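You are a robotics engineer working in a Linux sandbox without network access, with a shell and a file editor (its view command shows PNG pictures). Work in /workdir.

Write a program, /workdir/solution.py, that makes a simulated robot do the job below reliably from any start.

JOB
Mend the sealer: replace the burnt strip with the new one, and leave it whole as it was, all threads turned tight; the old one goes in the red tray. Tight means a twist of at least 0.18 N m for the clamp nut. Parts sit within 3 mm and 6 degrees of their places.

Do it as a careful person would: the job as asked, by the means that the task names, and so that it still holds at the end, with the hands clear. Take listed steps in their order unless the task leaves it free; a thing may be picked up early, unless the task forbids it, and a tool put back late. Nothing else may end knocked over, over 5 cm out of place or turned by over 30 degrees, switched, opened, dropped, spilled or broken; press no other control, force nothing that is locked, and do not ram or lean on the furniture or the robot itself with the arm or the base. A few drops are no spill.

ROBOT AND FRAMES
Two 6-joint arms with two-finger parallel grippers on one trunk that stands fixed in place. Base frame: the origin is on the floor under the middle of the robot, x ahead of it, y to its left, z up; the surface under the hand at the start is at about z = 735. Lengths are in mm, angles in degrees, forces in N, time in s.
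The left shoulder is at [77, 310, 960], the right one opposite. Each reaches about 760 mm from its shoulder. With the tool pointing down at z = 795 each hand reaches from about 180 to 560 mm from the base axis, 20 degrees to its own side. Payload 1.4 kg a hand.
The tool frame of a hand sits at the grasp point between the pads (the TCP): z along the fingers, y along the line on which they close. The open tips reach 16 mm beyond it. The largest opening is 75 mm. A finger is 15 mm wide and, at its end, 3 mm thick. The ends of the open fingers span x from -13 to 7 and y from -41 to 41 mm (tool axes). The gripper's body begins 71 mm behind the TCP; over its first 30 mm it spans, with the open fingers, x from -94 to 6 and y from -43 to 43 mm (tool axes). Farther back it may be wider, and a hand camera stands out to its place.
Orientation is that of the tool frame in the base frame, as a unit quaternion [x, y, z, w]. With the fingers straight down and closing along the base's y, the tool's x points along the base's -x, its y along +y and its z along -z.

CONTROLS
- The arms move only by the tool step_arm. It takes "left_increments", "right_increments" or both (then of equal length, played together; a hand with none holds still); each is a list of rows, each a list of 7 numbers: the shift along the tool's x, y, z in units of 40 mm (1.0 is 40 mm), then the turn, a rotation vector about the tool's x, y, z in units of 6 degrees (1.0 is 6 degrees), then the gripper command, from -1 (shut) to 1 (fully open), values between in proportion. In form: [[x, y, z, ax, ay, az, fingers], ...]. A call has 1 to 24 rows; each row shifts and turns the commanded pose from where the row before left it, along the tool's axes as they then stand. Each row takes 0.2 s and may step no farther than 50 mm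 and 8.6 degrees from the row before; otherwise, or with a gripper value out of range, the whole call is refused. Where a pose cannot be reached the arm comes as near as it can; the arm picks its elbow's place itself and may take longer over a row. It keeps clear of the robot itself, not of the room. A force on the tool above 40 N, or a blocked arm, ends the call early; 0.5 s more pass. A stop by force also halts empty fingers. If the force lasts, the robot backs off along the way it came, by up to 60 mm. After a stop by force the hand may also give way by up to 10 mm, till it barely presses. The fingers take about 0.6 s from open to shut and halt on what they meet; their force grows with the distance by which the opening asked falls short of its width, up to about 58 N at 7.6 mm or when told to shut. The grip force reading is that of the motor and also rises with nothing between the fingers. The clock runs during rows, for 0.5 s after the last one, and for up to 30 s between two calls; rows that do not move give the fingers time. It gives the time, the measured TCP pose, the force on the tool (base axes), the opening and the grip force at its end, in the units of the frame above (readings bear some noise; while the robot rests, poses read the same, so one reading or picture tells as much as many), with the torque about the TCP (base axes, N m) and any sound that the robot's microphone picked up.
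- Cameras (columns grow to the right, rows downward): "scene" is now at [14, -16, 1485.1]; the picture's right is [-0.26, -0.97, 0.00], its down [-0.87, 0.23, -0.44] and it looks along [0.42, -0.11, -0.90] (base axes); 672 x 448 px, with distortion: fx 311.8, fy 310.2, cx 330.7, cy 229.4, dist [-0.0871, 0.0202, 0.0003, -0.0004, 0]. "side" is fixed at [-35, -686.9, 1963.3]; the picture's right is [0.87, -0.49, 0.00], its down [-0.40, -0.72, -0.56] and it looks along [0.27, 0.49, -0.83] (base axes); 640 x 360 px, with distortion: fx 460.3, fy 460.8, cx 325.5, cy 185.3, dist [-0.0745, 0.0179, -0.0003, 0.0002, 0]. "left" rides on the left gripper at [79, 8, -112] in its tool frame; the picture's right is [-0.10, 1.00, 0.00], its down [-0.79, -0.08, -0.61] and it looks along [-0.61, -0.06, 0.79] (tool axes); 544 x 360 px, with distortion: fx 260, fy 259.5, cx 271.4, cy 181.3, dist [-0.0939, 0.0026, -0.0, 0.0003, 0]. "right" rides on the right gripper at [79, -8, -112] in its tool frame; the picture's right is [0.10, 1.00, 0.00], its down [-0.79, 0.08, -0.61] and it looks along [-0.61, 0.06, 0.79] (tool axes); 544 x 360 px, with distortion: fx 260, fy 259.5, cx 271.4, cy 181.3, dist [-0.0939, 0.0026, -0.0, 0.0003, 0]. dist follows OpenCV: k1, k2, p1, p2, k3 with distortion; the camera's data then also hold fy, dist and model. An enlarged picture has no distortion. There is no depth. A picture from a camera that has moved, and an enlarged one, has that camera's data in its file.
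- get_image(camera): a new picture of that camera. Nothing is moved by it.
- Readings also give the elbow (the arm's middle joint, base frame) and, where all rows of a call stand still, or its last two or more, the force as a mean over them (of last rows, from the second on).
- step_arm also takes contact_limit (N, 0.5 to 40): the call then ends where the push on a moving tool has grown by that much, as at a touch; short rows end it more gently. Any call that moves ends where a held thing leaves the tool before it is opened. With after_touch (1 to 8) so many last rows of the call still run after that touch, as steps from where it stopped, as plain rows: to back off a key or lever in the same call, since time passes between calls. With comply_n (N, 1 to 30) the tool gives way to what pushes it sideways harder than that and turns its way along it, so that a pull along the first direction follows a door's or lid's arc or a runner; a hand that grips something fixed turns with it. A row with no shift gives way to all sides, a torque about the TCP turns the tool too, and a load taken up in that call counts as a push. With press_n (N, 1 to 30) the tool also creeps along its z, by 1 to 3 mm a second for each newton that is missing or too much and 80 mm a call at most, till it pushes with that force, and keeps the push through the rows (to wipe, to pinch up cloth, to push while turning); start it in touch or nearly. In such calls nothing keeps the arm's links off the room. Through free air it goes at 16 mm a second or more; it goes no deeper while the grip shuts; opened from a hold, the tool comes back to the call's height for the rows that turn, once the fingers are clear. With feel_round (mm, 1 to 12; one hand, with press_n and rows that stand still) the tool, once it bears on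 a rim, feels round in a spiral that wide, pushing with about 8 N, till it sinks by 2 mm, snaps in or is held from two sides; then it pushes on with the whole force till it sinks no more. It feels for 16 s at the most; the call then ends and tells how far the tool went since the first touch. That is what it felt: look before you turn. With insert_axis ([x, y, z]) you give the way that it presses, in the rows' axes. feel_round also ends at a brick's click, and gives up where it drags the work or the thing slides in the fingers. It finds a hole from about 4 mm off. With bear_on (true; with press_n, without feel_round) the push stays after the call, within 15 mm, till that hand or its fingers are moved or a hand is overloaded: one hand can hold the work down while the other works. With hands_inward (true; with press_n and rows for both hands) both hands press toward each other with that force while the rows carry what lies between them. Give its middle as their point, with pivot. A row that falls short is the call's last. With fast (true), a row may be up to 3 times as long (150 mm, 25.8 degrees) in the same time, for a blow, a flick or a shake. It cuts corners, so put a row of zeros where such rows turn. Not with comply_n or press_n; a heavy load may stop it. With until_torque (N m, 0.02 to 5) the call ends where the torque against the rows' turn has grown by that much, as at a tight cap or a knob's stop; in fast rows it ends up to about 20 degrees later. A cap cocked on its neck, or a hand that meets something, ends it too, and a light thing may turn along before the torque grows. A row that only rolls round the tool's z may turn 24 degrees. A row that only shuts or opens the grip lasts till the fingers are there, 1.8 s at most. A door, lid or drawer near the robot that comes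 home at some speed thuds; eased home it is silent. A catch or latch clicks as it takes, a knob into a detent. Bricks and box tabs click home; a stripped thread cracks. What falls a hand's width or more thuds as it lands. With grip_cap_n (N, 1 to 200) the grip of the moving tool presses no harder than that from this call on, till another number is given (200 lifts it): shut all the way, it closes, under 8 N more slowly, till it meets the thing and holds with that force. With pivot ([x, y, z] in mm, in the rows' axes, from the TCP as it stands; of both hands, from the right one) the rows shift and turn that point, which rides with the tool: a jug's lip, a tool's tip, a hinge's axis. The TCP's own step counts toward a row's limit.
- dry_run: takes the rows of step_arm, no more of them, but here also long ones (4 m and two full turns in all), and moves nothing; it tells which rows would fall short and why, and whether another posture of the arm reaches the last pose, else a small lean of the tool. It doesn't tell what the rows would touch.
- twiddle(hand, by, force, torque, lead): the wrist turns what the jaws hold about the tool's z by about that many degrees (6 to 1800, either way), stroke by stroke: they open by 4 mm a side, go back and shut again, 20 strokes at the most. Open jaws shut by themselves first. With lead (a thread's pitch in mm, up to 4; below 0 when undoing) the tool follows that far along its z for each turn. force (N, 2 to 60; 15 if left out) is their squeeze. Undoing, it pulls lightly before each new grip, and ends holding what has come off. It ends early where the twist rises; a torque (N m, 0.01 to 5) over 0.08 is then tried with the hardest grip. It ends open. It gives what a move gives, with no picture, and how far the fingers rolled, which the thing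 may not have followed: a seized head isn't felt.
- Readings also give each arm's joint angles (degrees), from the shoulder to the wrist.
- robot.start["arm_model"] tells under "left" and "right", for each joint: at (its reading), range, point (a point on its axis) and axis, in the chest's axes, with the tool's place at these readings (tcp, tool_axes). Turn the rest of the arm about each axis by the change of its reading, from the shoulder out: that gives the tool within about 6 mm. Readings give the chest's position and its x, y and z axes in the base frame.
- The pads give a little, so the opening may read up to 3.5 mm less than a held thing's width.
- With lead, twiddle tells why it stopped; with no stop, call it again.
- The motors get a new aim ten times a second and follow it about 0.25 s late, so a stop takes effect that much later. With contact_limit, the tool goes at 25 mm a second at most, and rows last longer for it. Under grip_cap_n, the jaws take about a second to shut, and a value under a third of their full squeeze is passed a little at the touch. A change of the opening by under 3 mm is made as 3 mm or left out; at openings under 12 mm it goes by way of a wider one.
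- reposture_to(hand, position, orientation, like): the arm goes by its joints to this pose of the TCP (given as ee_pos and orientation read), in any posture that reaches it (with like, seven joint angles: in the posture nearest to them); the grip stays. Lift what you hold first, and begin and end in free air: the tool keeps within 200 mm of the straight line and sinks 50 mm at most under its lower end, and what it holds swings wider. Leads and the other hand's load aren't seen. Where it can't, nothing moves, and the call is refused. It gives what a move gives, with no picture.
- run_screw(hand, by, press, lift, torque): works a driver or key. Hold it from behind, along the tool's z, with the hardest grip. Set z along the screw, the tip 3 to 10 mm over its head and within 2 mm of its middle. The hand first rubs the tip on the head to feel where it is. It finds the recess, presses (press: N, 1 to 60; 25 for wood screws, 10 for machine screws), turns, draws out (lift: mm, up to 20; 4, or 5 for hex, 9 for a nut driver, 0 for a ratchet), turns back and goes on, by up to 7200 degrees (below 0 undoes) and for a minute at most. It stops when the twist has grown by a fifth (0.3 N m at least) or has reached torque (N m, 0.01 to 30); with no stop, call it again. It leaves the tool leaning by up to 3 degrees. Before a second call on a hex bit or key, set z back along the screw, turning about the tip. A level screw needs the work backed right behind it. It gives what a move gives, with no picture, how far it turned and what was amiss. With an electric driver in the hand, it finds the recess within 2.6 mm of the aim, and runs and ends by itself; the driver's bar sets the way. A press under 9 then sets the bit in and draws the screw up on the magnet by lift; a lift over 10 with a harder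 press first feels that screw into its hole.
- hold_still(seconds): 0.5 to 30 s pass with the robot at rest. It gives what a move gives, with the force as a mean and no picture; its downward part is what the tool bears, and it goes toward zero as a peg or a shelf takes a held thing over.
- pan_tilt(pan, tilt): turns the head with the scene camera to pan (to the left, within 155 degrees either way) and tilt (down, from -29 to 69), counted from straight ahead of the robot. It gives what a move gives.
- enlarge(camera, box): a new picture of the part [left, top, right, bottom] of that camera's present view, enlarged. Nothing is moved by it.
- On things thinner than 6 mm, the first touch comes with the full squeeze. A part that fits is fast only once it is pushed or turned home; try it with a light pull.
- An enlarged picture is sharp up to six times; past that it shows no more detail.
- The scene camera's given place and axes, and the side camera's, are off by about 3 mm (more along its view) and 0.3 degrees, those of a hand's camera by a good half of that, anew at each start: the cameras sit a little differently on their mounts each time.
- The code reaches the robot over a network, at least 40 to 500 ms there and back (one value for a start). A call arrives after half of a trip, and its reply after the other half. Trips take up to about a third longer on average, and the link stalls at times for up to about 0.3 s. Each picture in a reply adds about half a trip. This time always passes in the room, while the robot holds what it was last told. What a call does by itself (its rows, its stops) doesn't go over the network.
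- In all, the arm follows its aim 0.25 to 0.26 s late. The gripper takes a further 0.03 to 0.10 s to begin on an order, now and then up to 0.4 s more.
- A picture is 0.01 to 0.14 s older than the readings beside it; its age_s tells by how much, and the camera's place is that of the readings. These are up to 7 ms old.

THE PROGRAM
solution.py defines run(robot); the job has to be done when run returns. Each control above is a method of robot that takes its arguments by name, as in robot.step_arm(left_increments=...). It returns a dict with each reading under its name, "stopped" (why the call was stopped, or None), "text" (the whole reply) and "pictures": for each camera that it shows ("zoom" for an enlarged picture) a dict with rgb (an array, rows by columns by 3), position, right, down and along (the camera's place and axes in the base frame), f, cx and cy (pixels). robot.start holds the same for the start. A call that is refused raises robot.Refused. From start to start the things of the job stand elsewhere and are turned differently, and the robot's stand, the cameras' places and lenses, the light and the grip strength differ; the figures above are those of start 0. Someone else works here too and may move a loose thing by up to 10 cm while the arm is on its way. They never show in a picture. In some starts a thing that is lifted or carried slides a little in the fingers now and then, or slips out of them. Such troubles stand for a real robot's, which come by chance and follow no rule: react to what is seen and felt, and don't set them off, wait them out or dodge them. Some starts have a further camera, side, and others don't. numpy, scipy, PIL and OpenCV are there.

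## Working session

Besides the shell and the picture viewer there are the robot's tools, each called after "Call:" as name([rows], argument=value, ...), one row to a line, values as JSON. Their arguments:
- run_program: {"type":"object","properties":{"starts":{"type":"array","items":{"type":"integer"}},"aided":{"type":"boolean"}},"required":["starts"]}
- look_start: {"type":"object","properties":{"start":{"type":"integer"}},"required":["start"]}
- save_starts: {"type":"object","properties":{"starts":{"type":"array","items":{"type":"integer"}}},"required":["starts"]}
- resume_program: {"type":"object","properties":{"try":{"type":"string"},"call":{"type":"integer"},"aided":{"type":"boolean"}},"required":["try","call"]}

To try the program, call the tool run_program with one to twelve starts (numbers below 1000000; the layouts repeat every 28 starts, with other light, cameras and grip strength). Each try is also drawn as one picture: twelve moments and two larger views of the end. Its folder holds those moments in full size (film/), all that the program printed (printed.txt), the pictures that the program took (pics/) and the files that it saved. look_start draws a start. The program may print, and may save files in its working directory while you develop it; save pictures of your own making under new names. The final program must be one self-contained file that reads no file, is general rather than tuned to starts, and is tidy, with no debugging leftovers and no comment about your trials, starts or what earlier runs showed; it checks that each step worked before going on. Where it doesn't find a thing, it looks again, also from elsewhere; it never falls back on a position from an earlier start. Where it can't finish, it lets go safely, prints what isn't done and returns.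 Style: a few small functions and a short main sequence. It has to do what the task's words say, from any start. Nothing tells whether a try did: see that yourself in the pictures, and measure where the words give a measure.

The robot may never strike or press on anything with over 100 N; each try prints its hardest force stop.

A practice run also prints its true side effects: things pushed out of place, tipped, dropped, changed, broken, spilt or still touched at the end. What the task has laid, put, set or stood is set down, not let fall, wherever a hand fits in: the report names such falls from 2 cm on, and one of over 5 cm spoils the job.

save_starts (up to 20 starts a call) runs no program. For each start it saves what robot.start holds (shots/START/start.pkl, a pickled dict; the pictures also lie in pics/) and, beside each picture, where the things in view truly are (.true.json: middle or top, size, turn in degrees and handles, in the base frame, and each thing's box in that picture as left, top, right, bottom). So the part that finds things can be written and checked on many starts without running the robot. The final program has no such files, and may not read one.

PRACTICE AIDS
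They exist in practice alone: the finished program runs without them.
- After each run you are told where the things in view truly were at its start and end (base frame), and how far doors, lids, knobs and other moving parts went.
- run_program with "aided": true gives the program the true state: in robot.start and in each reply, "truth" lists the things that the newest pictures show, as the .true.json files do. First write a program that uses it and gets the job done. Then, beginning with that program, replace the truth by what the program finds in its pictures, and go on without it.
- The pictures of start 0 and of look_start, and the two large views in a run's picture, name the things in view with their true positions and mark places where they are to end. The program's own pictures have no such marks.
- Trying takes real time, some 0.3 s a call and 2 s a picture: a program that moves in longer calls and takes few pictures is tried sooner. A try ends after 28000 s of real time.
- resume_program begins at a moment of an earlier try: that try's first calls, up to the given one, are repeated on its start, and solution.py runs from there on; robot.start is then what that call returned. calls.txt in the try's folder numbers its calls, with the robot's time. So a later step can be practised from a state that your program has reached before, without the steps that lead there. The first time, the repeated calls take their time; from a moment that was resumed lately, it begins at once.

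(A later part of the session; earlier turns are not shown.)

```bash
cd /workdir && cat src/arm.py
```

```text
# ---------------------------------------------------------------- arms

# The hand frame sits between the fingertips, with z up while the tool leans.
HAND = twist([0, 0, 16, 0, LEAN, 0]) @ pose(axes=np.diag([-1., 1, -1]))
CAMERA = {'left': inv(HAND) @ twist([79.01, 7.76, -111.57, -28.45, -31.39, 91.78]),
          'right': inv(HAND) @ twist([78.84, -7.73, -112.47, -30.57, -27.74, 81.08])}
JOINTS = [0, 1, 3, 4, 5, 6]
FRICTION = np.array([.3, .55, .4, .2, .15, .2])  # degrees by which a moving joint trails
SOFTNESS = np.array([1, 1, 1, 2, 8, 8])          # how readily each joint gives way to a load
EMPTY = 5                                        # mm of opening under which the fingers hold nothing
SLACK = .145                                     # degrees of play, each way, in the first joint


def block(first, last, count):
    """Points in the hand frame on a tapered block between two rectangles (xs, ys, z) of the tool's."""
    across = max(2, int(np.ptp(first[1]) / 15) + 1)
    ends = [[(x, y, z) for x in np.linspace(*xs, 5) for y in np.linspace(*ys, across)] for xs, ys, z in (first, last)]
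    return apply(inv(HAND), np.linspace(*ends, count).reshape(-1, 3))


PEDESTAL, SHOULDER = ((-300, -460, 0), (170, 460, 835)), (77, 310, 960)  # the robot's own body
FINGER = block(((-6, 6.5), (0, 3.5), 16), ((-95, 7), (0, 24), -56), 12)
PALM = block(((-95, 7), (-50, 50), -60), ((-95, 7), (-50, 50), -110), 3)
WRIST = block(((-88, 0), (-44, 44), -150), ((-88, 0), (-44, 44), -250), 3)
BRACKET = block(((7, 105), (-30, 30), -85), ((7, 105), (-30, 30), -130), 3)


def fingers(opening):
    return [(FINGER + [0, opening / 2, 0]) * [1, side, 1] for side in (-1, 1)]


def gripper(opening):
    return np.vstack([*fingers(opening), PALM, WRIST, BRACKET])


class Arm:
    """An arm, with a running estimate of how its true pose differs from its readings."""

    def __init__(self, robot, side):
        self.robot, self.side = robot, side
        self.sign = 1 if side == 'left' else -1
        self.home = at(300, self.sign * 480, 980)
        model = robot.start['arm_model'][side]
        self.zero, self.points, self.axes, self.range = (
            np.array(model[key], float)[JOINTS] for key in ('at', 'point', 'axis', 'range'))
        self.range[2, 0] = 20
        self.chest = pose(robot.start['chest position'], np.transpose(robot.start['chest axes']))
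        self.end = pose(model['tcp'], np.transpose(model['tool_axes'])) @ HAND
        self.forget()
        self.motor, self.slack = 0, 0
        self.read(robot.start)
        self.slack = 0
        self.command, self.gape = self.reading, self.opening
        self.wide = View(robot.start['pictures'][side])
        self.part, self.hold = None, None  # what the fingers hold, and its pose in the hand frame

    def forget(self):
        # Joint offsets, sag under gravity, a fixed shift, and play that changes with each move.
        self.error, self.oriented = np.zeros(19), False
        self.doubt = spread(*[2] * 5, 3, .5, .5, 1, 1, *[6] * 3, *[1] * 3, *[.2] * 3)

    def read(self, reply):
        mine = lambda key: np.array(reply[f'{self.side}_{key}'], float)
        stated = pose(mine('ee_pos'), Rotation.from_quat(mine('orientation')).as_matrix()) @ HAND
        self.joints, self.opening = mine('joint angles')[JOINTS], float(mine('opening'))
        self.force, self.moment = mine('force'), mine('moment')
        T, J, _ = self.chain(self.joints)
        self.swing(self.joints[0] + np.linalg.solve(J, gap(stated, T))[0] - self.motor)
        self.reading = nudge(stated, J[:, 0] * self.slack)

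    def swing(self, angle):
        self.motor, self.slack = self.motor + angle, np.clip(self.slack - angle, -SLACK, SLACK)

    def chain(self, joints):
        """The hand's pose, its Jacobian, and the effect of each error term on it."""
        T, points, axes = self.chest, [], []
        for point, axis, angle in zip(self.points, self.axes, joints - self.zero):
            points.append(apply(T, point))
            axes.append(T[:3, :3] @ axis)
            T = T @ twist(np.r_[point, axis * angle]) @ pose(-point)
        T, points, axes = T @ self.end, np.array(points), np.array(axes)
        J = np.c_[np.radians(np.cross(axes, T[:3, 3] - points)), axes].T
        lever = (np.cross(apply(T, [-12, 0, 150]) - points, [0, 0, -.01]) * axes).sum(1)
        return T, J, np.c_[J, (J * lever)[:, 1:5], np.eye(6)[:, :3], np.eye(6)]

    def hand(self):
        return nudge(self.reading, self.chain(self.joints)[2] @ self.error)

    def resting(self):
        return norm(gap(self.hand(), self.home)) < 25

    def hand_doubt(self):
        A = self.chain(self.joints)[2]
        return A @ self.doubt @ A.T

    def solve(self, goal, joints=None):
        """Joint angles for a hand pose, and how far they stay from their limits."""
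        if joints is None:
            bearing = np.degrees(np.arctan2(goal[1, 3] - self.sign * 300, goal[0, 3] - 60))
            joints = np.r_[-self.sign * bearing, 30, 90, 55, 90, self.sign * (yaw_of(goal) - bearing)]
        for _ in range(12):
            T, J, A = self.chain(joints)
            miss = gap(goal, nudge(T, A @ self.error))
            joints = joints + np.clip(np.linalg.solve(J.T @ J + 1e-3 * np.eye(6), J.T @ miss), -15, 15)
            if abs(miss).max() < .3:
                return joints, min((joints - self.range[:, 0]).min(), (self.range[:, 1] - joints).min())
        return joints, -90

    def margin(self, path):
        """How far the joints stay from their limits along a path."""
        joints, margins = self.joints, []
        for goal in path:
            joints, margin = self.solve(goal, joints)
            margins.append(margin)
        return min(margins)

    def drawn_in(self, goal, reach):
        """A pose drawn level toward the shoulder, if it lies farther out than reach."""
        out = (goal[:3, 3] - np.multiply(SHOULDER, [1, self.sign, 1])) * [1, 1, 0]
        return pose(-unit(out) * max(0, norm(out) - reach)) @ goal

    def play(self, commands, fast=False, **options):
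        """Sends commanded hand poses as rows. Returns why the arm stopped, if it did."""
        rows, before = [], self.reading
        shift, turn = (90, 16) if fast else (28, 8.4)
        for command in commands:
            start, step = self.command, gap(command, self.command)
            parts = int(max(norm(step[:3]) / shift, norm(step[3:]) / turn)) + 1
            for k in range(1, parts + 1):
                last, self.command = self.command, nudge(start, step * k / parts)
                row = untwist(HAND @ inv(last) @ self.command @ inv(HAND)) / [40, 40, 40, 6, 6, 6]
                rows.append([*row.tolist(), min(1, self.gape / 37.5 - 1)])
        if fast:
            options['fast'] = True
        for i in range(0, len(rows), 24):
            reply = self.robot.step_arm(**{self.side + '_increments': rows[i:i + 24]}, **options)
            stopped = reply['stopped'] or ('out of reach' in reply['text'] and 'out of reach')
            if stopped:
                log('STOP', stopped, [line for line in reply['text'].split('\n') if not line.startswith(('left_', 'right_', 'chest', 'head'))])
                break
        self.read(reply)
        if stopped:
            self.command = self.reading
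        moved = min(1, norm(gap(self.reading, before)) / 15)
        self.doubt[13:, 13:] += moved * spread(.5, .5, .4, .1, .1, .1)
        return stopped

    def follow(self, goals, free=True, push=0, **options):
        """Moves through true hand poses, leading each joint by its friction.

        With push, it bears down as if to sink by so many mm, without being thrust aside."""
        joints, commands = self.solve(self.hand(), self.joints)[0], []
        for k, goal in enumerate(goals, 1):
            last, joints = joints, self.solve(goal, joints)[0]
            _, J, A = self.chain(joints)
            if k < len(goals) and free:
                self.swing(joints[0] - last[0])
            yielding = J[2] * SOFTNESS / (J[2] ** 2 @ SOFTNESS)
            lead = J @ (FRICTION * np.clip((joints - last) / .15, -1, 1) - push * yielding)
            commands.append(nudge(goal, lead - A @ self.error))
        before = self.reading
        stopped = self.play(commands, **options)
        if free and not stopped:
            # The robot doesn't tell its commanded pose; in free air the readings show where it is.
            lag = np.linalg.solve(J, gap(self.command, self.reading))
            moving = (abs(np.linalg.solve(J, gap(self.reading, before))) > .2) & (abs(joints - last) > .1)
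            due = np.where(moving, FRICTION * np.sign(joints - last), np.clip(lag, -FRICTION, FRICTION))
            if norm((J @ (due - lag))[:3]) < 7 or len(goals) > 4:
                self.command = nudge(self.command, J @ (due - lag) * .5)
        return stopped

    def go(self, goal, pace=25, **options):
        return self.follow(line(self.hand(), goal, pace)[1:], **options)

    def miss(self, goal):
        """How far the fingertips, or the holes of the part in them, are from where a goal puts them."""
        points = self.part.holes(self.hold) if self.part else np.zeros((1, 3))
        return norm((apply(goal, points) - apply(self.hand(), points)) * [1, 1, .4], axis=1).max()

    def settle(self, goal, tolerance=1., tries=6):
        for _ in range(tries):
            if self.miss(goal) < tolerance:
                break
            self.go(goal, pace=8)
        log('   settle', _, gap(goal, self.hand()))

    def squeeze(self, force):
        self.gape = 0
        self.play([self.command], grip_cap_n=force)
        log('   squeeze', self.opening)

    def open(self, gape):
        self.gape, self.part = gape, None
        self.play([self.command])

    def relax(self):
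        self.play([self.reading])

    def view(self, around=None, masked=True):
        """A picture from the hand's camera; with around, enlarged on those points."""
        hand = self.hand()
        camera = hand @ CAMERA[self.side]
        if around is None:
            picture = self.robot.get_image(camera=self.side)['pictures'][self.side]
        else:
            pixels = self.wide.project(apply(self.wide.camera @ inv(camera), around))
            picture = enlarged(self.robot, self.side, pixels, self.wide, 2.2)
        view = View(picture, camera)
        log_view(self, picture, view, around)
        near = fingers(self.opening) + ([apply(self.hold, self.part.points)] if self.part else [])
        for points in [PALM] + near * masked:
            view.mask(apply(hand, points))
        return view

    def calibrate(self, sealer):
        """Looks at the sealer to learn where the hand truly is. Tells whether it was seen."""
        self.wide, hand, A = self.view(), self.hand(), self.chain(self.joints)[2]
        for leeway in 2.5, 12:
            seen, blur, _ = fit(self.wide, sealer, sealer_shape, self.hand_doubt() * leeway, hand[:3, 3], .1)
            if seen is not None:
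                miss = gap(sealer @ inv(seen) @ hand, hand)
                log('   look', miss, 'tip', gap(sealer @ inv(seen) @ hand, sealer)[:3], 'sd', np.diag(blur)[:3] ** .5)
                gain = self.doubt @ A.T @ inv(self.hand_doubt() + blur)
                self.error, self.doubt = self.error + gain @ miss, self.doubt - gain @ A @ self.doubt
                self.wide.camera, self.oriented = self.hand() @ CAMERA[self.side], True
                return True
        return False

    def watch(self):
        """Makes sure that the fingers still have their part, and measures how it sits in them."""
        part = self.part
        if self.opening < EMPTY:
            self.part = None
            raise Mishap(f'the {part.name} slipped out of the fingers')
        view = self.view(apply(self.hand() @ self.hold, part.points), masked=False)
        view.camera = CAMERA[self.side]
        for leeway in 1, 12:
            seen = fit(view, self.hold, part.shape, spread(1.5, 1, 1.5, 1, 1.5, 1) * leeway, np.zeros(3), .2)[0]
            if seen is not None:
                self.hold = seen
                log('   hold', untwist(seen @ part.grip), truly(part, self.hand() @ seen))
                return
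        raise Mishap(f'the {part.name} does not sit well in the fingers')
```

```bash
cd /workdir && cat src/bench.py
```

```text
# ---------------------------------------------------------------- the bench

HOVER = 45                                # how far above a part the hand comes and goes
SEALER_GUESS = at(450, 0, 735 - TABLE)    # only the middle of the region that is searched
LOOKOUTS = [(-70, 130, 130, -35), (-55, 100, 120, -20), (-30, 60, 150, 0), (-90, 170, 160, -50)]


class Bench:
    """What stands where, and how the arms can get at it."""

    def __init__(self, robot):
        self.robot, self.parts, self.sealer = robot, make_parts(), None
        self.arms = [Arm(robot, 'left'), Arm(robot, 'right')]

    def overview(self, aside):
        """A picture from the head camera, whose pose is corrected by where it shows the sealer."""
        known = self.sealer is not None
        x, y = (self.sealer if known else SEALER_GUESS)[:2, 3]
        self.robot.pan_tilt(pan=float(np.degrees(np.arctan2(y, x))) + aside, tilt=58)
        view = View(self.robot.get_image(camera='scene')['pictures']['scene'])
        log_view(None, view.picture, view, None)
        guess = self.sealer
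        if not known:
            body, _ = search(view, BLUE, (300, 100, -MAT), SEALER_GUESS, MAT, (300, 500), lambda points: 1)
            guess = body @ at(yaw=-90) @ at(-20, 0, -MAT)
        seen = fit(view, guess, sealer_shape, spread(10 if known else 35, 10, 4, .5, .5, 3), guess[:3, 3], .1)[0]
        if seen is None:
            return None
        if not known:
            self.sealer = upright(seen)
            for part in self.parts.values():
                if part.seat is not None and part.name != 'new strip':
                    part.pose, part.seated = self.sealer @ part.seat, True
        view.camera = self.sealer @ inv(seen) @ view.camera
        return view

    def views(self):
        """Pictures of the bench: from the head, turned three ways, and then from each hand."""
        for arm in self.arms:
            self.rest(arm)
        for aside in 0, -20, 20:
            wide = self.overview(aside)
            if wide is not None:
                corners = apply(self.sealer, [(x, y, MAT) for x in (-260, 130) for y in (-480, 480)])
                yield View(enlarged(self.robot, 'scene', wide.project(corners), wide, 6), wide.camera)
        if self.sealer is None:
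            raise Failed('the sealer is nowhere to be seen')
        for arm in self.arms:
            self.engage(arm)
            self.travel(arm, self.sealer @ at(-30, arm.sign * 200, 170, arm.sign * -20))
            arm.calibrate(self.sealer)
            yield arm.wide

    def survey(self, part):
        """Looks over the whole bench for a part."""
        for view in self.views():
            for guess in self.sightings(part, view, self.sealer, (280, 500)):
                part.pose, part.seated = guess, False
                log('   surveyed', part.name, gap(guess, self.sealer), truly(part, guess))
                return
        raise Failed(f'the {part.name} is nowhere to be seen')

    def guesses(self, arm, part):
        """Where to look for a part, and how widely: where it was, and where its colour shows nearby."""
        yield part.pose, spread(3, 3, 2, 1, 1, 1.5)
        near = pose(np.r_[part.pose[:2, 3], self.sealer[2, 3]], self.sealer[:3, :3])
        for guess in self.sightings(part, arm.wide, near, (130, 130)):
            yield guess, spread(8, 8, 4, 1.5, 1.5, 3)
        if not part.round:
            yield part.pose, spread(10, 10, 18, 9, 9, 3)

    def locate(self, arm, part):
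        """Fits a part's outline to a close picture, in doubt lying as it did. Tells whether it fits."""
        arm.calibrate(self.sealer)
        sharp = 4 if part.grip is part.grips[0] else 10  # other grips may not show the part's end
        for guess, doubt in self.guesses(arm, part):
            view = arm.view(apply(guess, part.points))
            fits = [(score * (1.05 if roll_of(seen) == roll_of(part.pose) else 1), seen)
                    for seen, blur, score in part.fits(view, guess, doubt)
                    if score and np.diag(blur)[:2].max() < sharp and not (part.upset and self.sunken(part, seen))]
            if fits:
                seen = max(fits, key=lambda pair: pair[0])[1]
                part.pose = self.grounded(part, upright(seen), arm.wide.camera[:3, 3]) if part.round else seen
                part.seated = part.seat is not None and self.on_seat(part, part.pose)
                log('   found', part.name, gap(part.pose, self.sealer)[:3], round(yaw_of(seen)), roll_of(seen), round(np.degrees(np.arcsin(seen[2, 0]))), part.seated, truly(part, part.pose))
                return True
        return False

    def sunken(self, part, place):
        """Whether a place would put a part well into the mat or the table."""
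        points = apply(inv(self.sealer) @ place, part.points)
        return (points[:, 2] < np.where(outside(points[:, :2], MAT_LOW, MAT_HIGH) < -5, MAT, TABLE) - 6).any()

    def grounded(self, part, seen, eye):
        """Shifts a disc along the line of sight onto its stud or its ground; its size tells less."""
        ray = unit(seen[:3, 3] + [0, 0, part.size[2] / 2] - eye)
        to_stud = gap(self.sealer @ part.seat, seen)[:2]
        if norm(to_stud) < 5:
            return pose(ray * (to_stud @ ray[:2]) / (ray[:2] @ ray[:2])) @ seen
        drop = min(self.sealer[2, 3] + np.array([TABLE, MAT, 0]) - seen[2, 3], key=abs)
        return pose(ray * drop / ray[2]) @ seen if abs(drop) < 5 else seen

    def inspect(self, arm, part):
        """Finds a part with the hand's camera, or else with the head's."""
        if not self.locate(arm, part):
            self.survey(part)
            raise Mishap(f'the {part.name} was not where it had been')

    def sightings(self, part, view, frame, span):
        """Where a part's colour shows on the mat and on the sealer, the likelier place first."""
        found = [search(view, part.colour, part.patch, frame, level, span,
                        lambda points: self.vacant(points, part, level)) for level in (MAT, 0)]
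        log('   search', part.name, [(gap(guess, self.sealer)[[0, 1, 5]], round(float(score), 2)) for guess, score in found])
        for guess, score in sorted(found, key=lambda pair: -pair[1]):
            if score > .2:
                yaw = 90 if part.pose is None else yaw_of(part.pose)
                yield at(*guess[:3, 3], yaw + (0 if part.round else (yaw_of(guess) - yaw + 90) % 180 - 90))

    def vacant(self, points, part, level):
        """Whether a part could lie at each of some points: on the sealer, or else beside it."""
        local = apply(inv(self.sealer), points)
        free = (outside(local[..., :2], BODY[0][:2], BODY[1][:2]) < 0) == (level == 0)
        for other in self.parts.values():
            if other is not part and other.colour == part.colour and other.pose is not None:
                free &= outside(apply(inv(other.pose), points)[..., :2], other.low[:2], other.high[:2]) > 6
        return free & (local[..., 0] < MAT_HIGH[0]) & (points[..., 0] > PEDESTAL[1][0] + 20)

    def on_seat(self, part, place):
        """Whether a part's holes are over its pins or studs, and all the way down."""
        holes = part.holes(inv(self.sealer @ part.seat) @ place)
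        aside = np.hypot(abs(holes[:, 0]) - part.hole, holes[:, 1]).max()
        return aside < 4.5 and holes[:, 2].max() < (10 if part.threaded else 4.5)

    def in_tray(self, part):
        points = apply(inv(self.parts['tray'].pose) @ part.pose, part.points)
        return outside(points[:, :2], *TRAY_HOLLOW).max() < 2

    def room(self, points, ignored=None):
        """How far the nearest of some points stays from everything but one part."""
        local = apply(inv(self.sealer), points)
        shoulders = norm(abs(points) - SHOULDER, axis=1).min() - 50
        return min([shoulders, outside(points, *PEDESTAL).min()] +
                   [outside(local, *box).min() for box in OBSTACLES] +
                   [part.distance(points).min() for part in self.parts.values()
                    if part is not ignored and part.pose is not None])

    def ease(self, arm, part, place):
        """How comfortably an arm can grip a part at a place; not at all below 0."""
        hand = part.hand(place)
        room = self.room(apply(raised(hand, 6), gripper(part.gape)), part)
        if room < 4:
            return -90
        ease = min(15, 5 * (room - 4), *(arm.solve(raised(hand, z))[1] - 5 for z in (0, HOVER)))
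        return ease * (1 - abs(yaw_of(hand)) / 1000 + arm.sign * hand[1, 3] / 2000)

    def picks(self, part, place):
        """Each arm and way round in which a part can be gripped at a place."""
        return [(arm, way) for arm in self.arms for way in part.turned(place) if self.ease(arm, part, way) > 3]

    def route(self, part, start, goal):
        """The ease, arm, start and goal of the best way to move a part, never end for end."""
        routes, goal = [], part.tipped(goal, roll_of(start))
        for arm in self.arms:
            picks, puts = ([(self.ease(arm, part, place), place) for place in part.turned(end)]
                           for end in (start, goal))
            reach = sum(ease > 0 for ease, _ in picks + puts) / len(picks)
            routes += [((min(a, b) + .1 * max(a, b)) * reach if min(a, b) > 0 else -1, arm, pick, put)
                       for (a, pick), (b, put) in itertools.product(picks, puts)
                       if part.round or abs(yaw_of(pick) - yaw_of(put)) < 110]
        ease, arm, pick, put = max(routes, key=lambda route: route[0], default=(-1, None, start, goal))
        return ease, arm, pick, part.tipped(put, roll_of(pick) - roll_of(put))

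    def free_places(self, part, yaws=range(50, 131, 10)):
        """Places on the mat with room for a part, the handiest first."""
        grid = itertools.product(range(-180, 81, 10), range(-380, 381, 20), [0] if part.round else yaws)
        for x, y, yaw in sorted(grid, key=lambda spot: norm(np.subtract(spot, part.park) * [1, 1, 5])):
            points = apply(at(x, y, MAT, yaw), part.points)
            if (outside(points[:, :2], MAT_LOW, MAT_HIGH).max() < 0 and
                    self.room(apply(self.sealer, points), part) > 28):
                yield self.sealer @ at(x, y, MAT, yaw)

    def plan(self, part, goal):
        """Chooses a grip and a route, and tells whether that ends at the goal.

        It ends at a free place if there is no goal, or if the usual grip doesn't get there in one go."""
        for k, (part.slant, part.grip) in enumerate(itertools.product(SLANTS, part.grips)):
            if not self.picks(part, part.pose):
                continue
            onward = k == 0 and goal is not None
            if onward:
                route = self.route(part, part.pose, goal)
                if route[0] > 0:
                    return *route[1:], True
            for least in 8, 0:
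                for place in self.free_places(part):
                    route = self.route(part, part.pose, place)
                    if route[0] > least and (not onward or self.route(part, place, goal)[0] > least):
                        return *route[1:], goal is None
        raise Failed(f'there is no getting at the {part.name}')

    def paths(self, arm, goal):
        """Paths to a pose, each as low as it may be and drawn closer to the shoulder than the last.

        Each comes with how much it lacks in room and in reach."""
        start, points = arm.hand(), gripper(max(arm.gape, arm.opening))
        if arm.part:
            points = np.vstack([points, apply(arm.hold, arm.part.points)])
        room = lambda way: 99 if self.sealer is None else min(self.room(apply(T, points), arm.part) for T in way[1:])
        for reach in 999, 440, 400, 360, 320:
            for floor in min(start[2, 3], goal[2, 3]) + np.arange(0, 200, 12):
                way = [raised(arm.drawn_in(T, reach), max(0, floor - T[2, 3])) for T in line(start, goal)]
                if room(way) > 15:
                    break
            rise, fall = (line(a, b)[1:] * int(norm(gap(a, b)) > 1) for a, b in ((start, way[0]), (way[-1], goal)))
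            path = [start] + rise + way[0 if rise else 1:] + fall
            yield max(0, 3 - room(path)) + max(0, 3 - arm.margin(path[1:])), path

    def travel(self, arm, goal):
        """Moves a hand to a pose along a path that keeps it and its part clear."""
        paths = []
        for lack, path in self.paths(arm, goal):
            paths.append((lack, path))
            if not lack:
                break
        path = min(paths, key=lambda pair: round(pair[0]))[1]
        if len(paths) > 1: log('   PATHS', [round(lack, 1) for lack, _ in paths])  # dev
        stopped = arm.follow(path[1:])
        if stopped and (stopped != 'out of reach' or arm.miss(goal) > 20):
            reached = np.argmin([norm(gap(T, arm.hand())) for T in path])
            arm.follow(path[reached::-1][:4])
            raise Mishap(f'the {arm.side} arm was stopped on its way: {stopped}')

    def rest(self, arm):
        if not arm.resting():
            self.travel(arm, arm.home)

    def orient(self, arm):
        """Has a hand look at the sealer, if need be from a little higher."""
        if not arm.calibrate(self.sealer):
            arm.go(raised(arm.hand(), 25), pace=10)
            if not arm.calibrate(self.sealer):
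                arm.forget()
                raise Mishap(f'the {arm.side} hand did not see the sealer')

    def engage(self, arm):
        """Takes the other arm out of the way, and lets this one get its bearings."""
        self.rest(self.arms[arm is self.arms[0]])
        for x, y, z, yaw in LOOKOUTS:
            if not arm.oriented:
                self.travel(arm, self.sealer @ at(x, arm.sign * y, z, arm.sign * yaw))
                arm.calibrate(self.sealer)
        if not arm.oriented:
            raise Mishap(f'the {arm.side} hand did not see the sealer')
```

```bash
cd /workdir && cat src/work.py
```

```text
# ---------------------------------------------------------------- the work

GRIP, FIRM = 30, 200   # N, for carrying and for turning nuts
TIGHT = .3             # N m; well over what is asked, since the wrist's friction is read with it
THREAD = 6             # mm of stud that a nut runs down, at 1 mm a turn


def pick(bench, arm, part):
    """Takes a part, undoing it first if it is a nut on its stud, and lifts it."""
    bench.engage(arm)
    arm.gape = part.gape
    stations = [(HOVER, 0 if part.round else 25), (15, 0)]
    bench.travel(arm, part.hand(part.pose, *stations[0]))
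    for station in stations:
        arm.settle(part.hand(part.pose, *station), 2)
        expected = part.pose
        if part.seated:
            bench.orient(arm)
        else:
            bench.inspect(arm, part)
        if norm(gap(part.pose, expected)) > 15 or bench.ease(arm, part, part.pose) < -5:
            raise Mishap(f'the {part.name} has been moved')
        if part.seated and part.threaded:
            unscrew(bench, arm, part)
            break
    else:
        arm.settle(part.hand(part.pose))
        grasp(arm, part)
    part.pose, part.seated = None, False
    if not lifts(arm, HOVER):
        raise Mishap(f'the {part.name} is stuck')
    arm.watch()


def grasp(arm, part):
    hold = part.held(part.pose)
    arm.squeeze(FIRM if part.threaded else GRIP)
    if abs(arm.opening - np.ptp(apply(hold, part.points)[:, 1])) > 4.2:
        raise Mishap(f'the fingers missed the {part.name}')
    arm.part, arm.hold = part, hold


def release(arm):
    part = arm.part
    arm.relax()
    arm.open(part.gape)
    arm.go(raised(arm.hand(), 30), pace=12)
    arm.go(arm.hand() @ at(-15 * (not part.round), 0, HOVER - 30), pace=12)


def strokes(bench, arm, nut):
    """The hand's pose on a nut by its yaw and the nut's height, and the yaws that a stroke spans."""
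    hand = lambda yaw, height: nut.hand(bench.sealer @ nut.seat @ at(yaw=yaw), height)
    yaws = [yaw for yaw in range(-105, 106, 5) if bench.ease(arm, nut, bench.sealer @ nut.seat @ at(yaw=yaw)) > 3]
    run = max(np.split(yaws, np.flatnonzero(np.diff(yaws) > 5) + 1), key=len)
    if len(run) < 7:
        raise Failed(f'there is no room to turn the {nut.name}')
    spare = max(0, run[-1] - run[0] - 180) / 2
    log('   strokes', arm.side, run[0], run[-1])
    return hand, run[0] + spare, run[-1] - spare


def regrip(bench, arm, nut, hand):
    """Lifts the open hand off a nut, turns it to a new pose, and takes hold there."""
    turn = line(*(raised(T, hand[2, 3] + 14 - T[2, 3]) for T in (arm.hand(), hand)))
    arm.follow(turn[:1] * 2 + turn[::-2][::-1], fast=True)
    bench.orient(arm)
    arm.settle(hand, 1.5, 4)
    log('   nut', gap(hand, arm.hand())[:3], truly(nut, hand @ inv(nut.grip)))
    save('stroke', bench)
    grasp(arm, nut)


def unscrew(bench, arm, nut):
    """Turns a nut stroke by stroke until it comes along at a light pull."""
    hand, first, last = strokes(bench, arm, nut)
    for yaw in last, first:
        bench.travel(arm, hand(yaw, 35))
        bench.orient(arm)
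    height = max(0, gap(nut.pose, bench.sealer @ nut.seat)[2])
    for _ in range(int(720 * THREAD / (last - first))):
        regrip(bench, arm, nut, hand(first, height))
        height = min(THREAD, height + (last - first) / 360)
        arm.follow(line(arm.hand(), hand(last, height))[1:], free=False)
        nut.pose = raised(bench.sealer @ nut.seat, height)
        if height > THREAD - 2:
            if lifts(arm, 12):
                return
            arm.go(hand(last, height), free=False)
        arm.open(nut.gape)
    raise Mishap(f'the {nut.name} does not come off')


def lifts(arm, height):
    """Pulls lightly upward, and tells whether the hand followed."""
    start = arm.hand()
    arm.go(raised(start, height), pace=6, free=False)
    log('   pull', gap(arm.hand(), start)[:3], arm.force, arm.opening)
    return gap(arm.hand(), start)[2] > height / 2


def set_down(bench, arm, place):
    part = arm.part
    bench.travel(arm, raised(place, HOVER) @ inv(arm.hold))
    arm.calibrate(bench.sealer)
    arm.watch()
    arm.go(raised(place, 12) @ inv(arm.hold), pace=12)
    arm.go(raised(place, -4) @ inv(arm.hold), pace=4, free=False)
    part.pose = arm.hand() @ arm.hold
    log('   down', gap(part.pose, place), arm.force)
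    release(arm)
    bench.inspect(arm, part)


def discard(bench, arm, place):
    """Lays the held part in the tray, wherever that is by now."""
    part, tray = arm.part, bench.parts['tray']
    inside = inv(upright(tray.pose)) @ place
    for _ in range(3):
        bench.travel(arm, raised(place @ at(-60), 60) @ inv(arm.hold))
        if not bench.locate(arm, tray):
            bench.survey(tray)
        aimed, place = place, upright(tray.pose) @ inside
        if norm(gap(place, aimed)) < 15:
            break
    set_down(bench, arm, place)
    if not bench.in_tray(part):
        raise Mishap(f'the {part.name} is not in the tray')


def find_top(bench, strip):
    """Looks broadside at a strip that lies on edge, which shows the way that its top faces."""
    posts = [upright(strip.pose) @ at(yaw=yaw) @ at(-10, 0, z) for yaw in (70, 110, -70, -110) for z in (60, 90)]
    merit = lambda arm, post: min(bench.room(apply(post, gripper(arm.gape))), arm.solve(post)[1])
    arm, post = max(itertools.product(bench.arms, posts), key=lambda choice: merit(*choice))
    log('   top', arm.side, round(yaw_of(post)), round(merit(arm, post)))
    if merit(arm, post) > 10:
        bench.engage(arm)
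        bench.travel(arm, post)
        bench.inspect(arm, strip)


def tipping_route(bench, strip, lying):
    """An arm, start and goal that stand a strip on an edge, leaning past its balance toward upright.

    An overturned one must lean so far that the lower finger needs room beyond the end of the mat."""
    if roll_of(lying) % 180:
        strip.grip, strip.slant, inward = strip.grips[0], tilt(pitch=LEAN), 0
        spots = (place for spot in bench.free_places(strip, range(0, 180, 30)) for place in strip.turned(spot))
    else:
        strip.grip, strip.slant, inward = at(-70, 0, 5), tilt(), 40
        spots = (bench.sealer @ at(x, -MAT_HIGH[1], MAT, yaw) @ at(48)
                 for x in range(80, -40, -15) for yaw in (90, 75, 60, 105))
    picks = bench.picks(strip, lying)
    for spot in spots if picks else []:
        for arm, start in picks:
            for angle in {90: [42], -90: [-42]}.get(roll_of(start), [115, -115]):
                hand = strip.tipped(spot, angle) @ inv(strip.held(start))
                if (min(arm.solve(raised(hand, z))[1] for z in (0, HOVER)) > 8 and
                        bench.room(apply(hand, gripper(20)), strip) > 12 and bench.picks(strip, spot @ at(inward))):
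                    return arm, start, strip.tipped(spot, angle)
    return None


def tip_over(bench, arm, place):
    """Stands the held strip on its edge, and lets it sink from the fingers onto its next face."""
    strip, hand = arm.part, place @ inv(arm.hold)
    log('   tip at', gap(hand, bench.sealer)[:3], round(yaw_of(hand)), hand[:3, 2])
    bench.travel(arm, raised(hand, HOVER))
    arm.calibrate(bench.sealer)
    arm.go(raised(hand, 12), pace=12)
    arm.follow(line(arm.hand(), raised(hand, -3), 4)[1:], free=False, push=10)
    log('   tipped', gap(arm.hand(), hand), arm.force)
    arm.open(arm.opening + 14)
    arm.go(pose(unit(hand[:3, 2] * [1, 1, 0]) * 28) @ arm.hand(), pace=5, free=False)
    arm.go(raised(arm.hand(), HOVER), pace=12)
    strip.pose = strip.tipped(place, 90 * round(roll_of(place) / 90) - roll_of(place))


def turn_up(bench, strip):
    """Turns a strip that is not upright by one face, or first lays it flat where a hand can do that."""
    route = None if roll_of(strip.pose) % 90 else tipping_route(bench, strip, strip.pose)
    if route and roll_of(strip.pose) % 180:
        find_top(bench, strip)
        route = tipping_route(bench, strip, strip.pose)
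    if not route and abs(roll_of(strip.pose)) == 180:
        handy = (spot for spot in bench.free_places(strip)
                 if all(tipping_route(bench, strip, strip.tipped(spot @ at(x), 180)) for x in (-8, 8)))
        for spot in itertools.islice(handy, 1):
            strip.park = untwist(inv(bench.sealer) @ spot)[[0, 1, 5]]
    arm, strip.pose, place = route or bench.plan(strip, None)[:3]
    log('TURN', arm.side, gap(strip.pose, bench.sealer)[:2], round(yaw_of(strip.pose)), roll_of(strip.pose), bool(route), strip.grip[0, 3], untwist(strip.slant)[3:5])
    pick(bench, arm, strip)
    (tip_over if route else set_down)(bench, arm, place)


def lower(arm, place, height, **options):
    """Lowers the held part to a height over a place. Returns how high its holes then are."""
    arm.go(raised(place, height) @ inv(arm.hold), free=False, **options)
    return heights(arm, place)


def heights(arm, place):
    arm.watch()
    holes = arm.part.holes(inv(place) @ arm.hand() @ arm.hold)
    log('   holes', (holes - arm.part.holes(np.eye(4))).ravel(), arm.force)
    return holes[:, 2]


def insert(bench, arm, place):
    """Brings the held part's holes over its pins or studs and lowers it onto them."""
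    part = arm.part
    top = (PIN_TOP if part.hole == PIN else STUD_TOP) - part.seat[2, 3]
    bench.travel(arm, raised(place, HOVER) @ inv(arm.hold))
    for _ in range(5):
        for k in range(5):
            bench.orient(arm)
            arm.watch()
            if k > 1 and arm.miss(raised(place, top + 4) @ inv(arm.hold)) < .8:
                break
            arm.settle(raised(place, top + (4 if k else 12)) @ inv(arm.hold), .6, 4)
        log('ALIGNED', part.name, k, gap(arm.hand() @ arm.hold, place))
        save('aligned', bench)
        depth = lower(arm, place, top - 7, pace=2)
        for radius in 2, 3.5:
            if depth.max() > top - 2.5:
                wiggle(arm, raised(place, depth.mean()), radius)
                depth = heights(arm, place)
        if depth.max() < top - 2.5 and (part.threaded or lower(arm, place, -4, pace=3).max() < 3.5):
            log('INSERTED', part.name, _)
            return
        arm.go(raised(place, top + 12) @ inv(arm.hold), pace=5, free=False)
    raise Mishap(f'the {part.name} does not go on')


def wiggle(arm, place, radius):
    """Slides the held part in a growing spiral under a light push, swinging it if it is long."""
    s = np.linspace(0, 1, 45)[1:] ** .6
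    swing = np.degrees(radius / arm.part.hole) * .6 if arm.part.hole else 0
    path = [at(radius * r * np.cos(20 * r), radius * r * np.sin(20 * r), 0, swing * r * np.sin(47 * r)) for r in s]
    log('   wiggle', radius)
    arm.follow([place @ T @ inv(arm.hold) for T in path + [np.eye(4)]], free=False, push=6)


def tighten(bench, arm, nut):
    """Turns a nut that sits on the tip of its stud down, stroke by stroke, until it is tight."""
    hand, last, first = strokes(bench, arm, nut)
    yaw, turns = lambda: yaw_of(inv(bench.sealer) @ arm.hand()), 0
    while turns < 2 * THREAD:
        start, height = yaw(), max(0, THREAD - turns)
        stopped = arm.follow(line(hand(start, height), hand(last, height))[1:], free=False, push=3,
                             until_torque=TIGHT)
        turns += max(start - yaw(), 30) / 360
        log('   stroke', round(start - yaw()), round(turns, 1), bool(stopped), arm.moment, arm.force, arm.opening)
        if stopped:
            arm.go(hand(yaw() - 6, 0), free=False)
            log('   twist', arm.moment, arm.force)
            if arm.moment[2] > TIGHT:
                if turns < THREAD - 1.5:
                    raise Mishap(f'the {nut.name} jams on its thread')
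                return
        arm.relax()
        arm.open(nut.gape)
        regrip(bench, arm, nut, hand(first, max(0, THREAD - turns)))
    raise Mishap(f'the {nut.name} does not get tight')


def fasten(bench, arm, place):
    part = arm.part
    insert(bench, arm, place)
    part.pose = place
    if part.threaded:
        tighten(bench, arm, part)
    release(arm)
    bench.inspect(arm, part)
    if not part.seated:
        raise Mishap(f'the {part.name} is not in its place')


def let_go(bench, arm):
    """Lets go of whatever a hand holds: on the mat if it lifts freely, else where it sticks."""
    arm.relax()
    part = arm.part
    if part is None or arm.opening < EMPTY:
        arm.open(max(arm.opening, 42))
        arm.go(raised(arm.hand(), 30), pace=12)
        return
    over_seat = norm(gap(arm.hand() @ arm.hold, bench.sealer @ part.seat)[:3]) < 25
    if not lifts(arm, 16) and over_seat:
        part.pose = arm.hand() @ arm.hold
        release(arm)
        return
    bench.engage(arm)
    places = (place for spot in bench.free_places(part) for place in part.turned(spot)
              if bench.ease(arm, part, place) > 3 and abs(yaw_of(place) - yaw_of(arm.hand())) < 110)
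    place = next(places, None)
    if place is None:
        raise Failed(f'there is no room for the {part.name}')
    part.pose = part.tipped(place, roll_of(part.slant @ arm.hold))
    bench.travel(arm, part.hand(part.pose, HOVER))
    arm.go(part.hand(part.pose, -3), pace=5, free=False)
    release(arm)


def advance(bench, part, where):
    """Takes a part one stage toward the mat, the tray or its seat. Tells whether it has arrived."""
    if part.pose is None:
        bench.survey(part)
    if where == 'seat' and roll_of(part.pose):
        turn_up(bench, part)
        return False
    if where == 'tray' and bench.in_tray(part) and not bench.picks(part, part.pose):
        return True
    goal, finish = {'mat': (None, set_down), 'seat': (bench.sealer @ part.seat, fasten),
                    'tray': (raised(upright(bench.parts['tray'].pose), TRAY_FLOOR), discard)}[where]
    arm, part.pose, place, final = bench.plan(part, goal)
    log('MOVE', part.name, where, arm.side, gap(part.pose, bench.sealer)[:2], round(yaw_of(part.pose)), roll_of(part.pose), gap(place, bench.sealer)[:2], round(yaw_of(place)), final, part.grip[0, 3], untwist(part.slant)[3:5])
    pick(bench, arm, part)
    save('picked', bench)
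    (finish if final else set_down)(bench, arm, place)
    return final


def move(bench, name, where):
    """Brings a part to where it belongs, freeing the hands and trying again after any mishap."""
    part, busy = bench.parts[name], []
    for _ in range(15):
        try:
            while busy:
                let_go(bench, busy[0])
                bench.rest(busy.pop(0))
            if advance(bench, part, where):
                save('moved ' + name, bench)
                return
        except Mishap as mishap:
            log('MISHAP', mishap)
            part.seated, part.upset = False, True
            busy = [arm for arm in bench.arms if arm.part or not arm.resting()]
    raise Failed(f'the {name} could not be brought to its place')


def take_stock(bench):
    """Finds the sealer, the new strip on its rests, and the tray."""
    strip = bench.parts['new strip']
    bench.survey(strip)
    bench.parts['left rest'].pose, bench.parts['right rest'].pose = strip.pose @ at(50), strip.pose @ at(-50)
    strip.pose = raised(strip.pose, 8)
    bench.survey(bench.parts['tray'])


def leave(bench):
    """Frees both hands and takes them clear of the work."""
    for arm in bench.arms:
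        try:
            if arm.gape == 0:
                let_go(bench, arm)
            bench.rest(arm)
        except (Mishap, Failed, bench.robot.Refused) as trouble:
            print(f'The {arm.side} hand is not back at rest: {trouble}.')


STEPS = [('right nut', 'mat'), ('left nut', 'mat'), ('left collar', 'mat'), ('right collar', 'mat'),
         ('cover', 'mat'), ('burnt strip', 'tray'), ('new strip', 'seat'), ('cover', 'seat'),
         ('right collar', 'seat'), ('left collar', 'seat'), ('left nut', 'seat'), ('right nut', 'seat')]


def run(robot):
    bench, steps = Bench(robot), list(STEPS)
    Proxy.bench = bench  # dev
    try:
        take_stock(bench)
        while steps:
            move(bench, *steps[0])
            steps.pop(0)
    except (Mishap, Failed, robot.Refused) as trouble:
        log('FAILED', trouble)
        print(f'Stopped: {trouble}. Not done:', ', '.join(f'{name} to {where}' for name, where in steps))
    finally:
        leave(bench)
    log('END', len(steps))
```

```bash
cd /workdir && ls runs | grep 046; d=runs/046_start1502; ls $d; grep -n "STOP" $d/*.txt | head; sed -n 395,450p $d/calls.txt | cut -c1-220
```

```text
046_start1012
046_start1042
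046_start1071
046_start1093
046_start1122
046_start1184
046_start1207
046_start1301
046_start1340
046_start1411
046_start1502
046_start1613
calls.txt
ck_101.pkl
ck_109.pkl
ck_115.pkl
ck_126.pkl
ck_138.pkl
ck_144.pkl
ck_150.pkl
ck_156.pkl
ck_162.pkl
ck_168.pkl
ck_174.pkl
ck_180.pkl
ck_186.pkl
ck_194.pkl
ck_20.pkl
ck_202.pkl
ck_210.pkl
ck_218.pkl
ck_226.pkl
ck_231.pkl
ck_242.pkl
ck_251.pkl
ck_262.pkl
ck_27.pkl
ck_271.pkl
ck_282.pkl
ck_290.pkl
ck_301.pkl
ck_317.pkl
ck_331.pkl
ck_34.pkl
ck_342.pkl
ck_364.pkl
ck_378.pkl
ck_388.pkl
ck_41.pkl
ck_412.pkl
ck_449.pkl
ck_472.pkl
ck_48.pkl
ck_482.pkl
ck_493.pkl
ck_517.pkl
ck_527.pkl
ck_539.pkl
ck_55.pkl
ck_557.pkl
ck_567.pkl
ck_578.pkl
ck_588.pkl
ck_596.pkl
ck_603.pkl
ck_61.pkl
ck_610.pkl
ck_618.pkl
ck_625.pkl
ck_632.pkl
ck_640.pkl
ck_649.pkl
ck_656.pkl
ck_663.pkl
ck_670.pkl
ck_677.pkl
ck_68.pkl
ck_685.pkl
ck_694.pkl
ck_705.pkl
ck_721.pkl
ck_729.pkl
ck_737.pkl
ck_744.pkl
ck_75.pkl
ck_751.pkl
ck_759.pkl
ck_766.pkl
ck_774.pkl
ck_782.pkl
ck_790.pkl
ck_797.pkl
ck_805.pkl
ck_813.pkl
ck_822.pkl
ck_84.pkl
ck_92.pkl
film
film.png
fits.pkl
log.txt
pics
printed.txt
solution.py
runs/046_start1502/log.txt:339:[444 682] STOP stopped in row 3 (right hand): the force on the tool passed its limit at 42 N (the readings are from after the stop); the commanded pose is now the measured one ['clock: 681.8', "right joints allow a turn about the tool's z of: [200.0, -50.0]", 'stops so far: 1, the hardest at 42 N', 'stopped in row 3 (right hand): the force on the tool passed its limit at 42 N (the readings are from after the stop); the commanded pose is now the measured one']
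runs/046_start1502/log.txt:542:[687 993] STOP stopped in row 21 (left hand): the torque grew by the amount asked; the commanded pose is now the measured one ['clock: 993.3', "left joints allow a turn about the tool's z of: [70.0, -170.0]", 'stops so far: 1, the hardest at 42 N', 'stopped in row 21 (left hand): the torque grew by the amount asked; the commanded pose is now the measured one']
runs/046_start1502/log.txt:649:[815 1199] STOP stopped in row 15 (right hand): the torque grew by the amount asked; the commanded pose is now the measured one ['clock: 1199.3', "right joints allow a turn about the tool's z of: [110.0, -130.0]", 'stops so far: 1, the hardest at 42 N', 'stopped in row 15 (right hand): the torque grew by the amount asked; the commanded pose is now the measured one']
395 632.0 s pan_tilt
396 632.1 s get_image
397 632.4 s enlarge
398 638.0 s step_arm
399 638.1 s get_image
400 638.4 s enlarge
401 640.1 s step_arm
402 640.2 s get_image
403 641.4 s enlarge
404 642.5 s step_arm
405 643.4 s step_arm
406 644.2 s step_arm
407 645.0 s step_arm
408 646.0 s step_arm
409 646.9 s step_arm
410 648.3 s step_arm
411 650.6 s step_arm
412 650.7 s enlarge
413 653.4 s step_arm
414 653.5 s get_image
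415 653.8 s enlarge
416 655.4 s step_arm
417 656.7 s step_arm
418 657.6 s step_arm
419 658.6 s step_arm
420 659.8 s step_arm
421 660.9 s step_arm
422 661.0 s get_image
423 661.3 s enlarge
424 662.5 s step_arm
425 663.6 s step_arm
426 664.6 s step_arm
427 665.7 s step_arm
428 666.7 s step_arm
429 667.8 s step_arm
430 668.8 s step_arm
431 668.9 s get_image
432 669.2 s enlarge
433 670.7 s step_arm
434 672.0 s step_arm
435 673.0 s step_arm
436 674.1 s step_arm
437 675.1 s step_arm
438 676.1 s step_arm
439 676.3 s get_image
440 676.5 s enlarge
441 677.9 s step_arm
442 679.1 s step_arm
443 680.4 s step_arm
444 681.8 s step_arm
445 683.1 s step_arm
446 683.9 s step_arm
447 685.8 s step_arm
448 688.0 s step_arm
449 688.2 s enlarge
450 691.0 s step_arm
```

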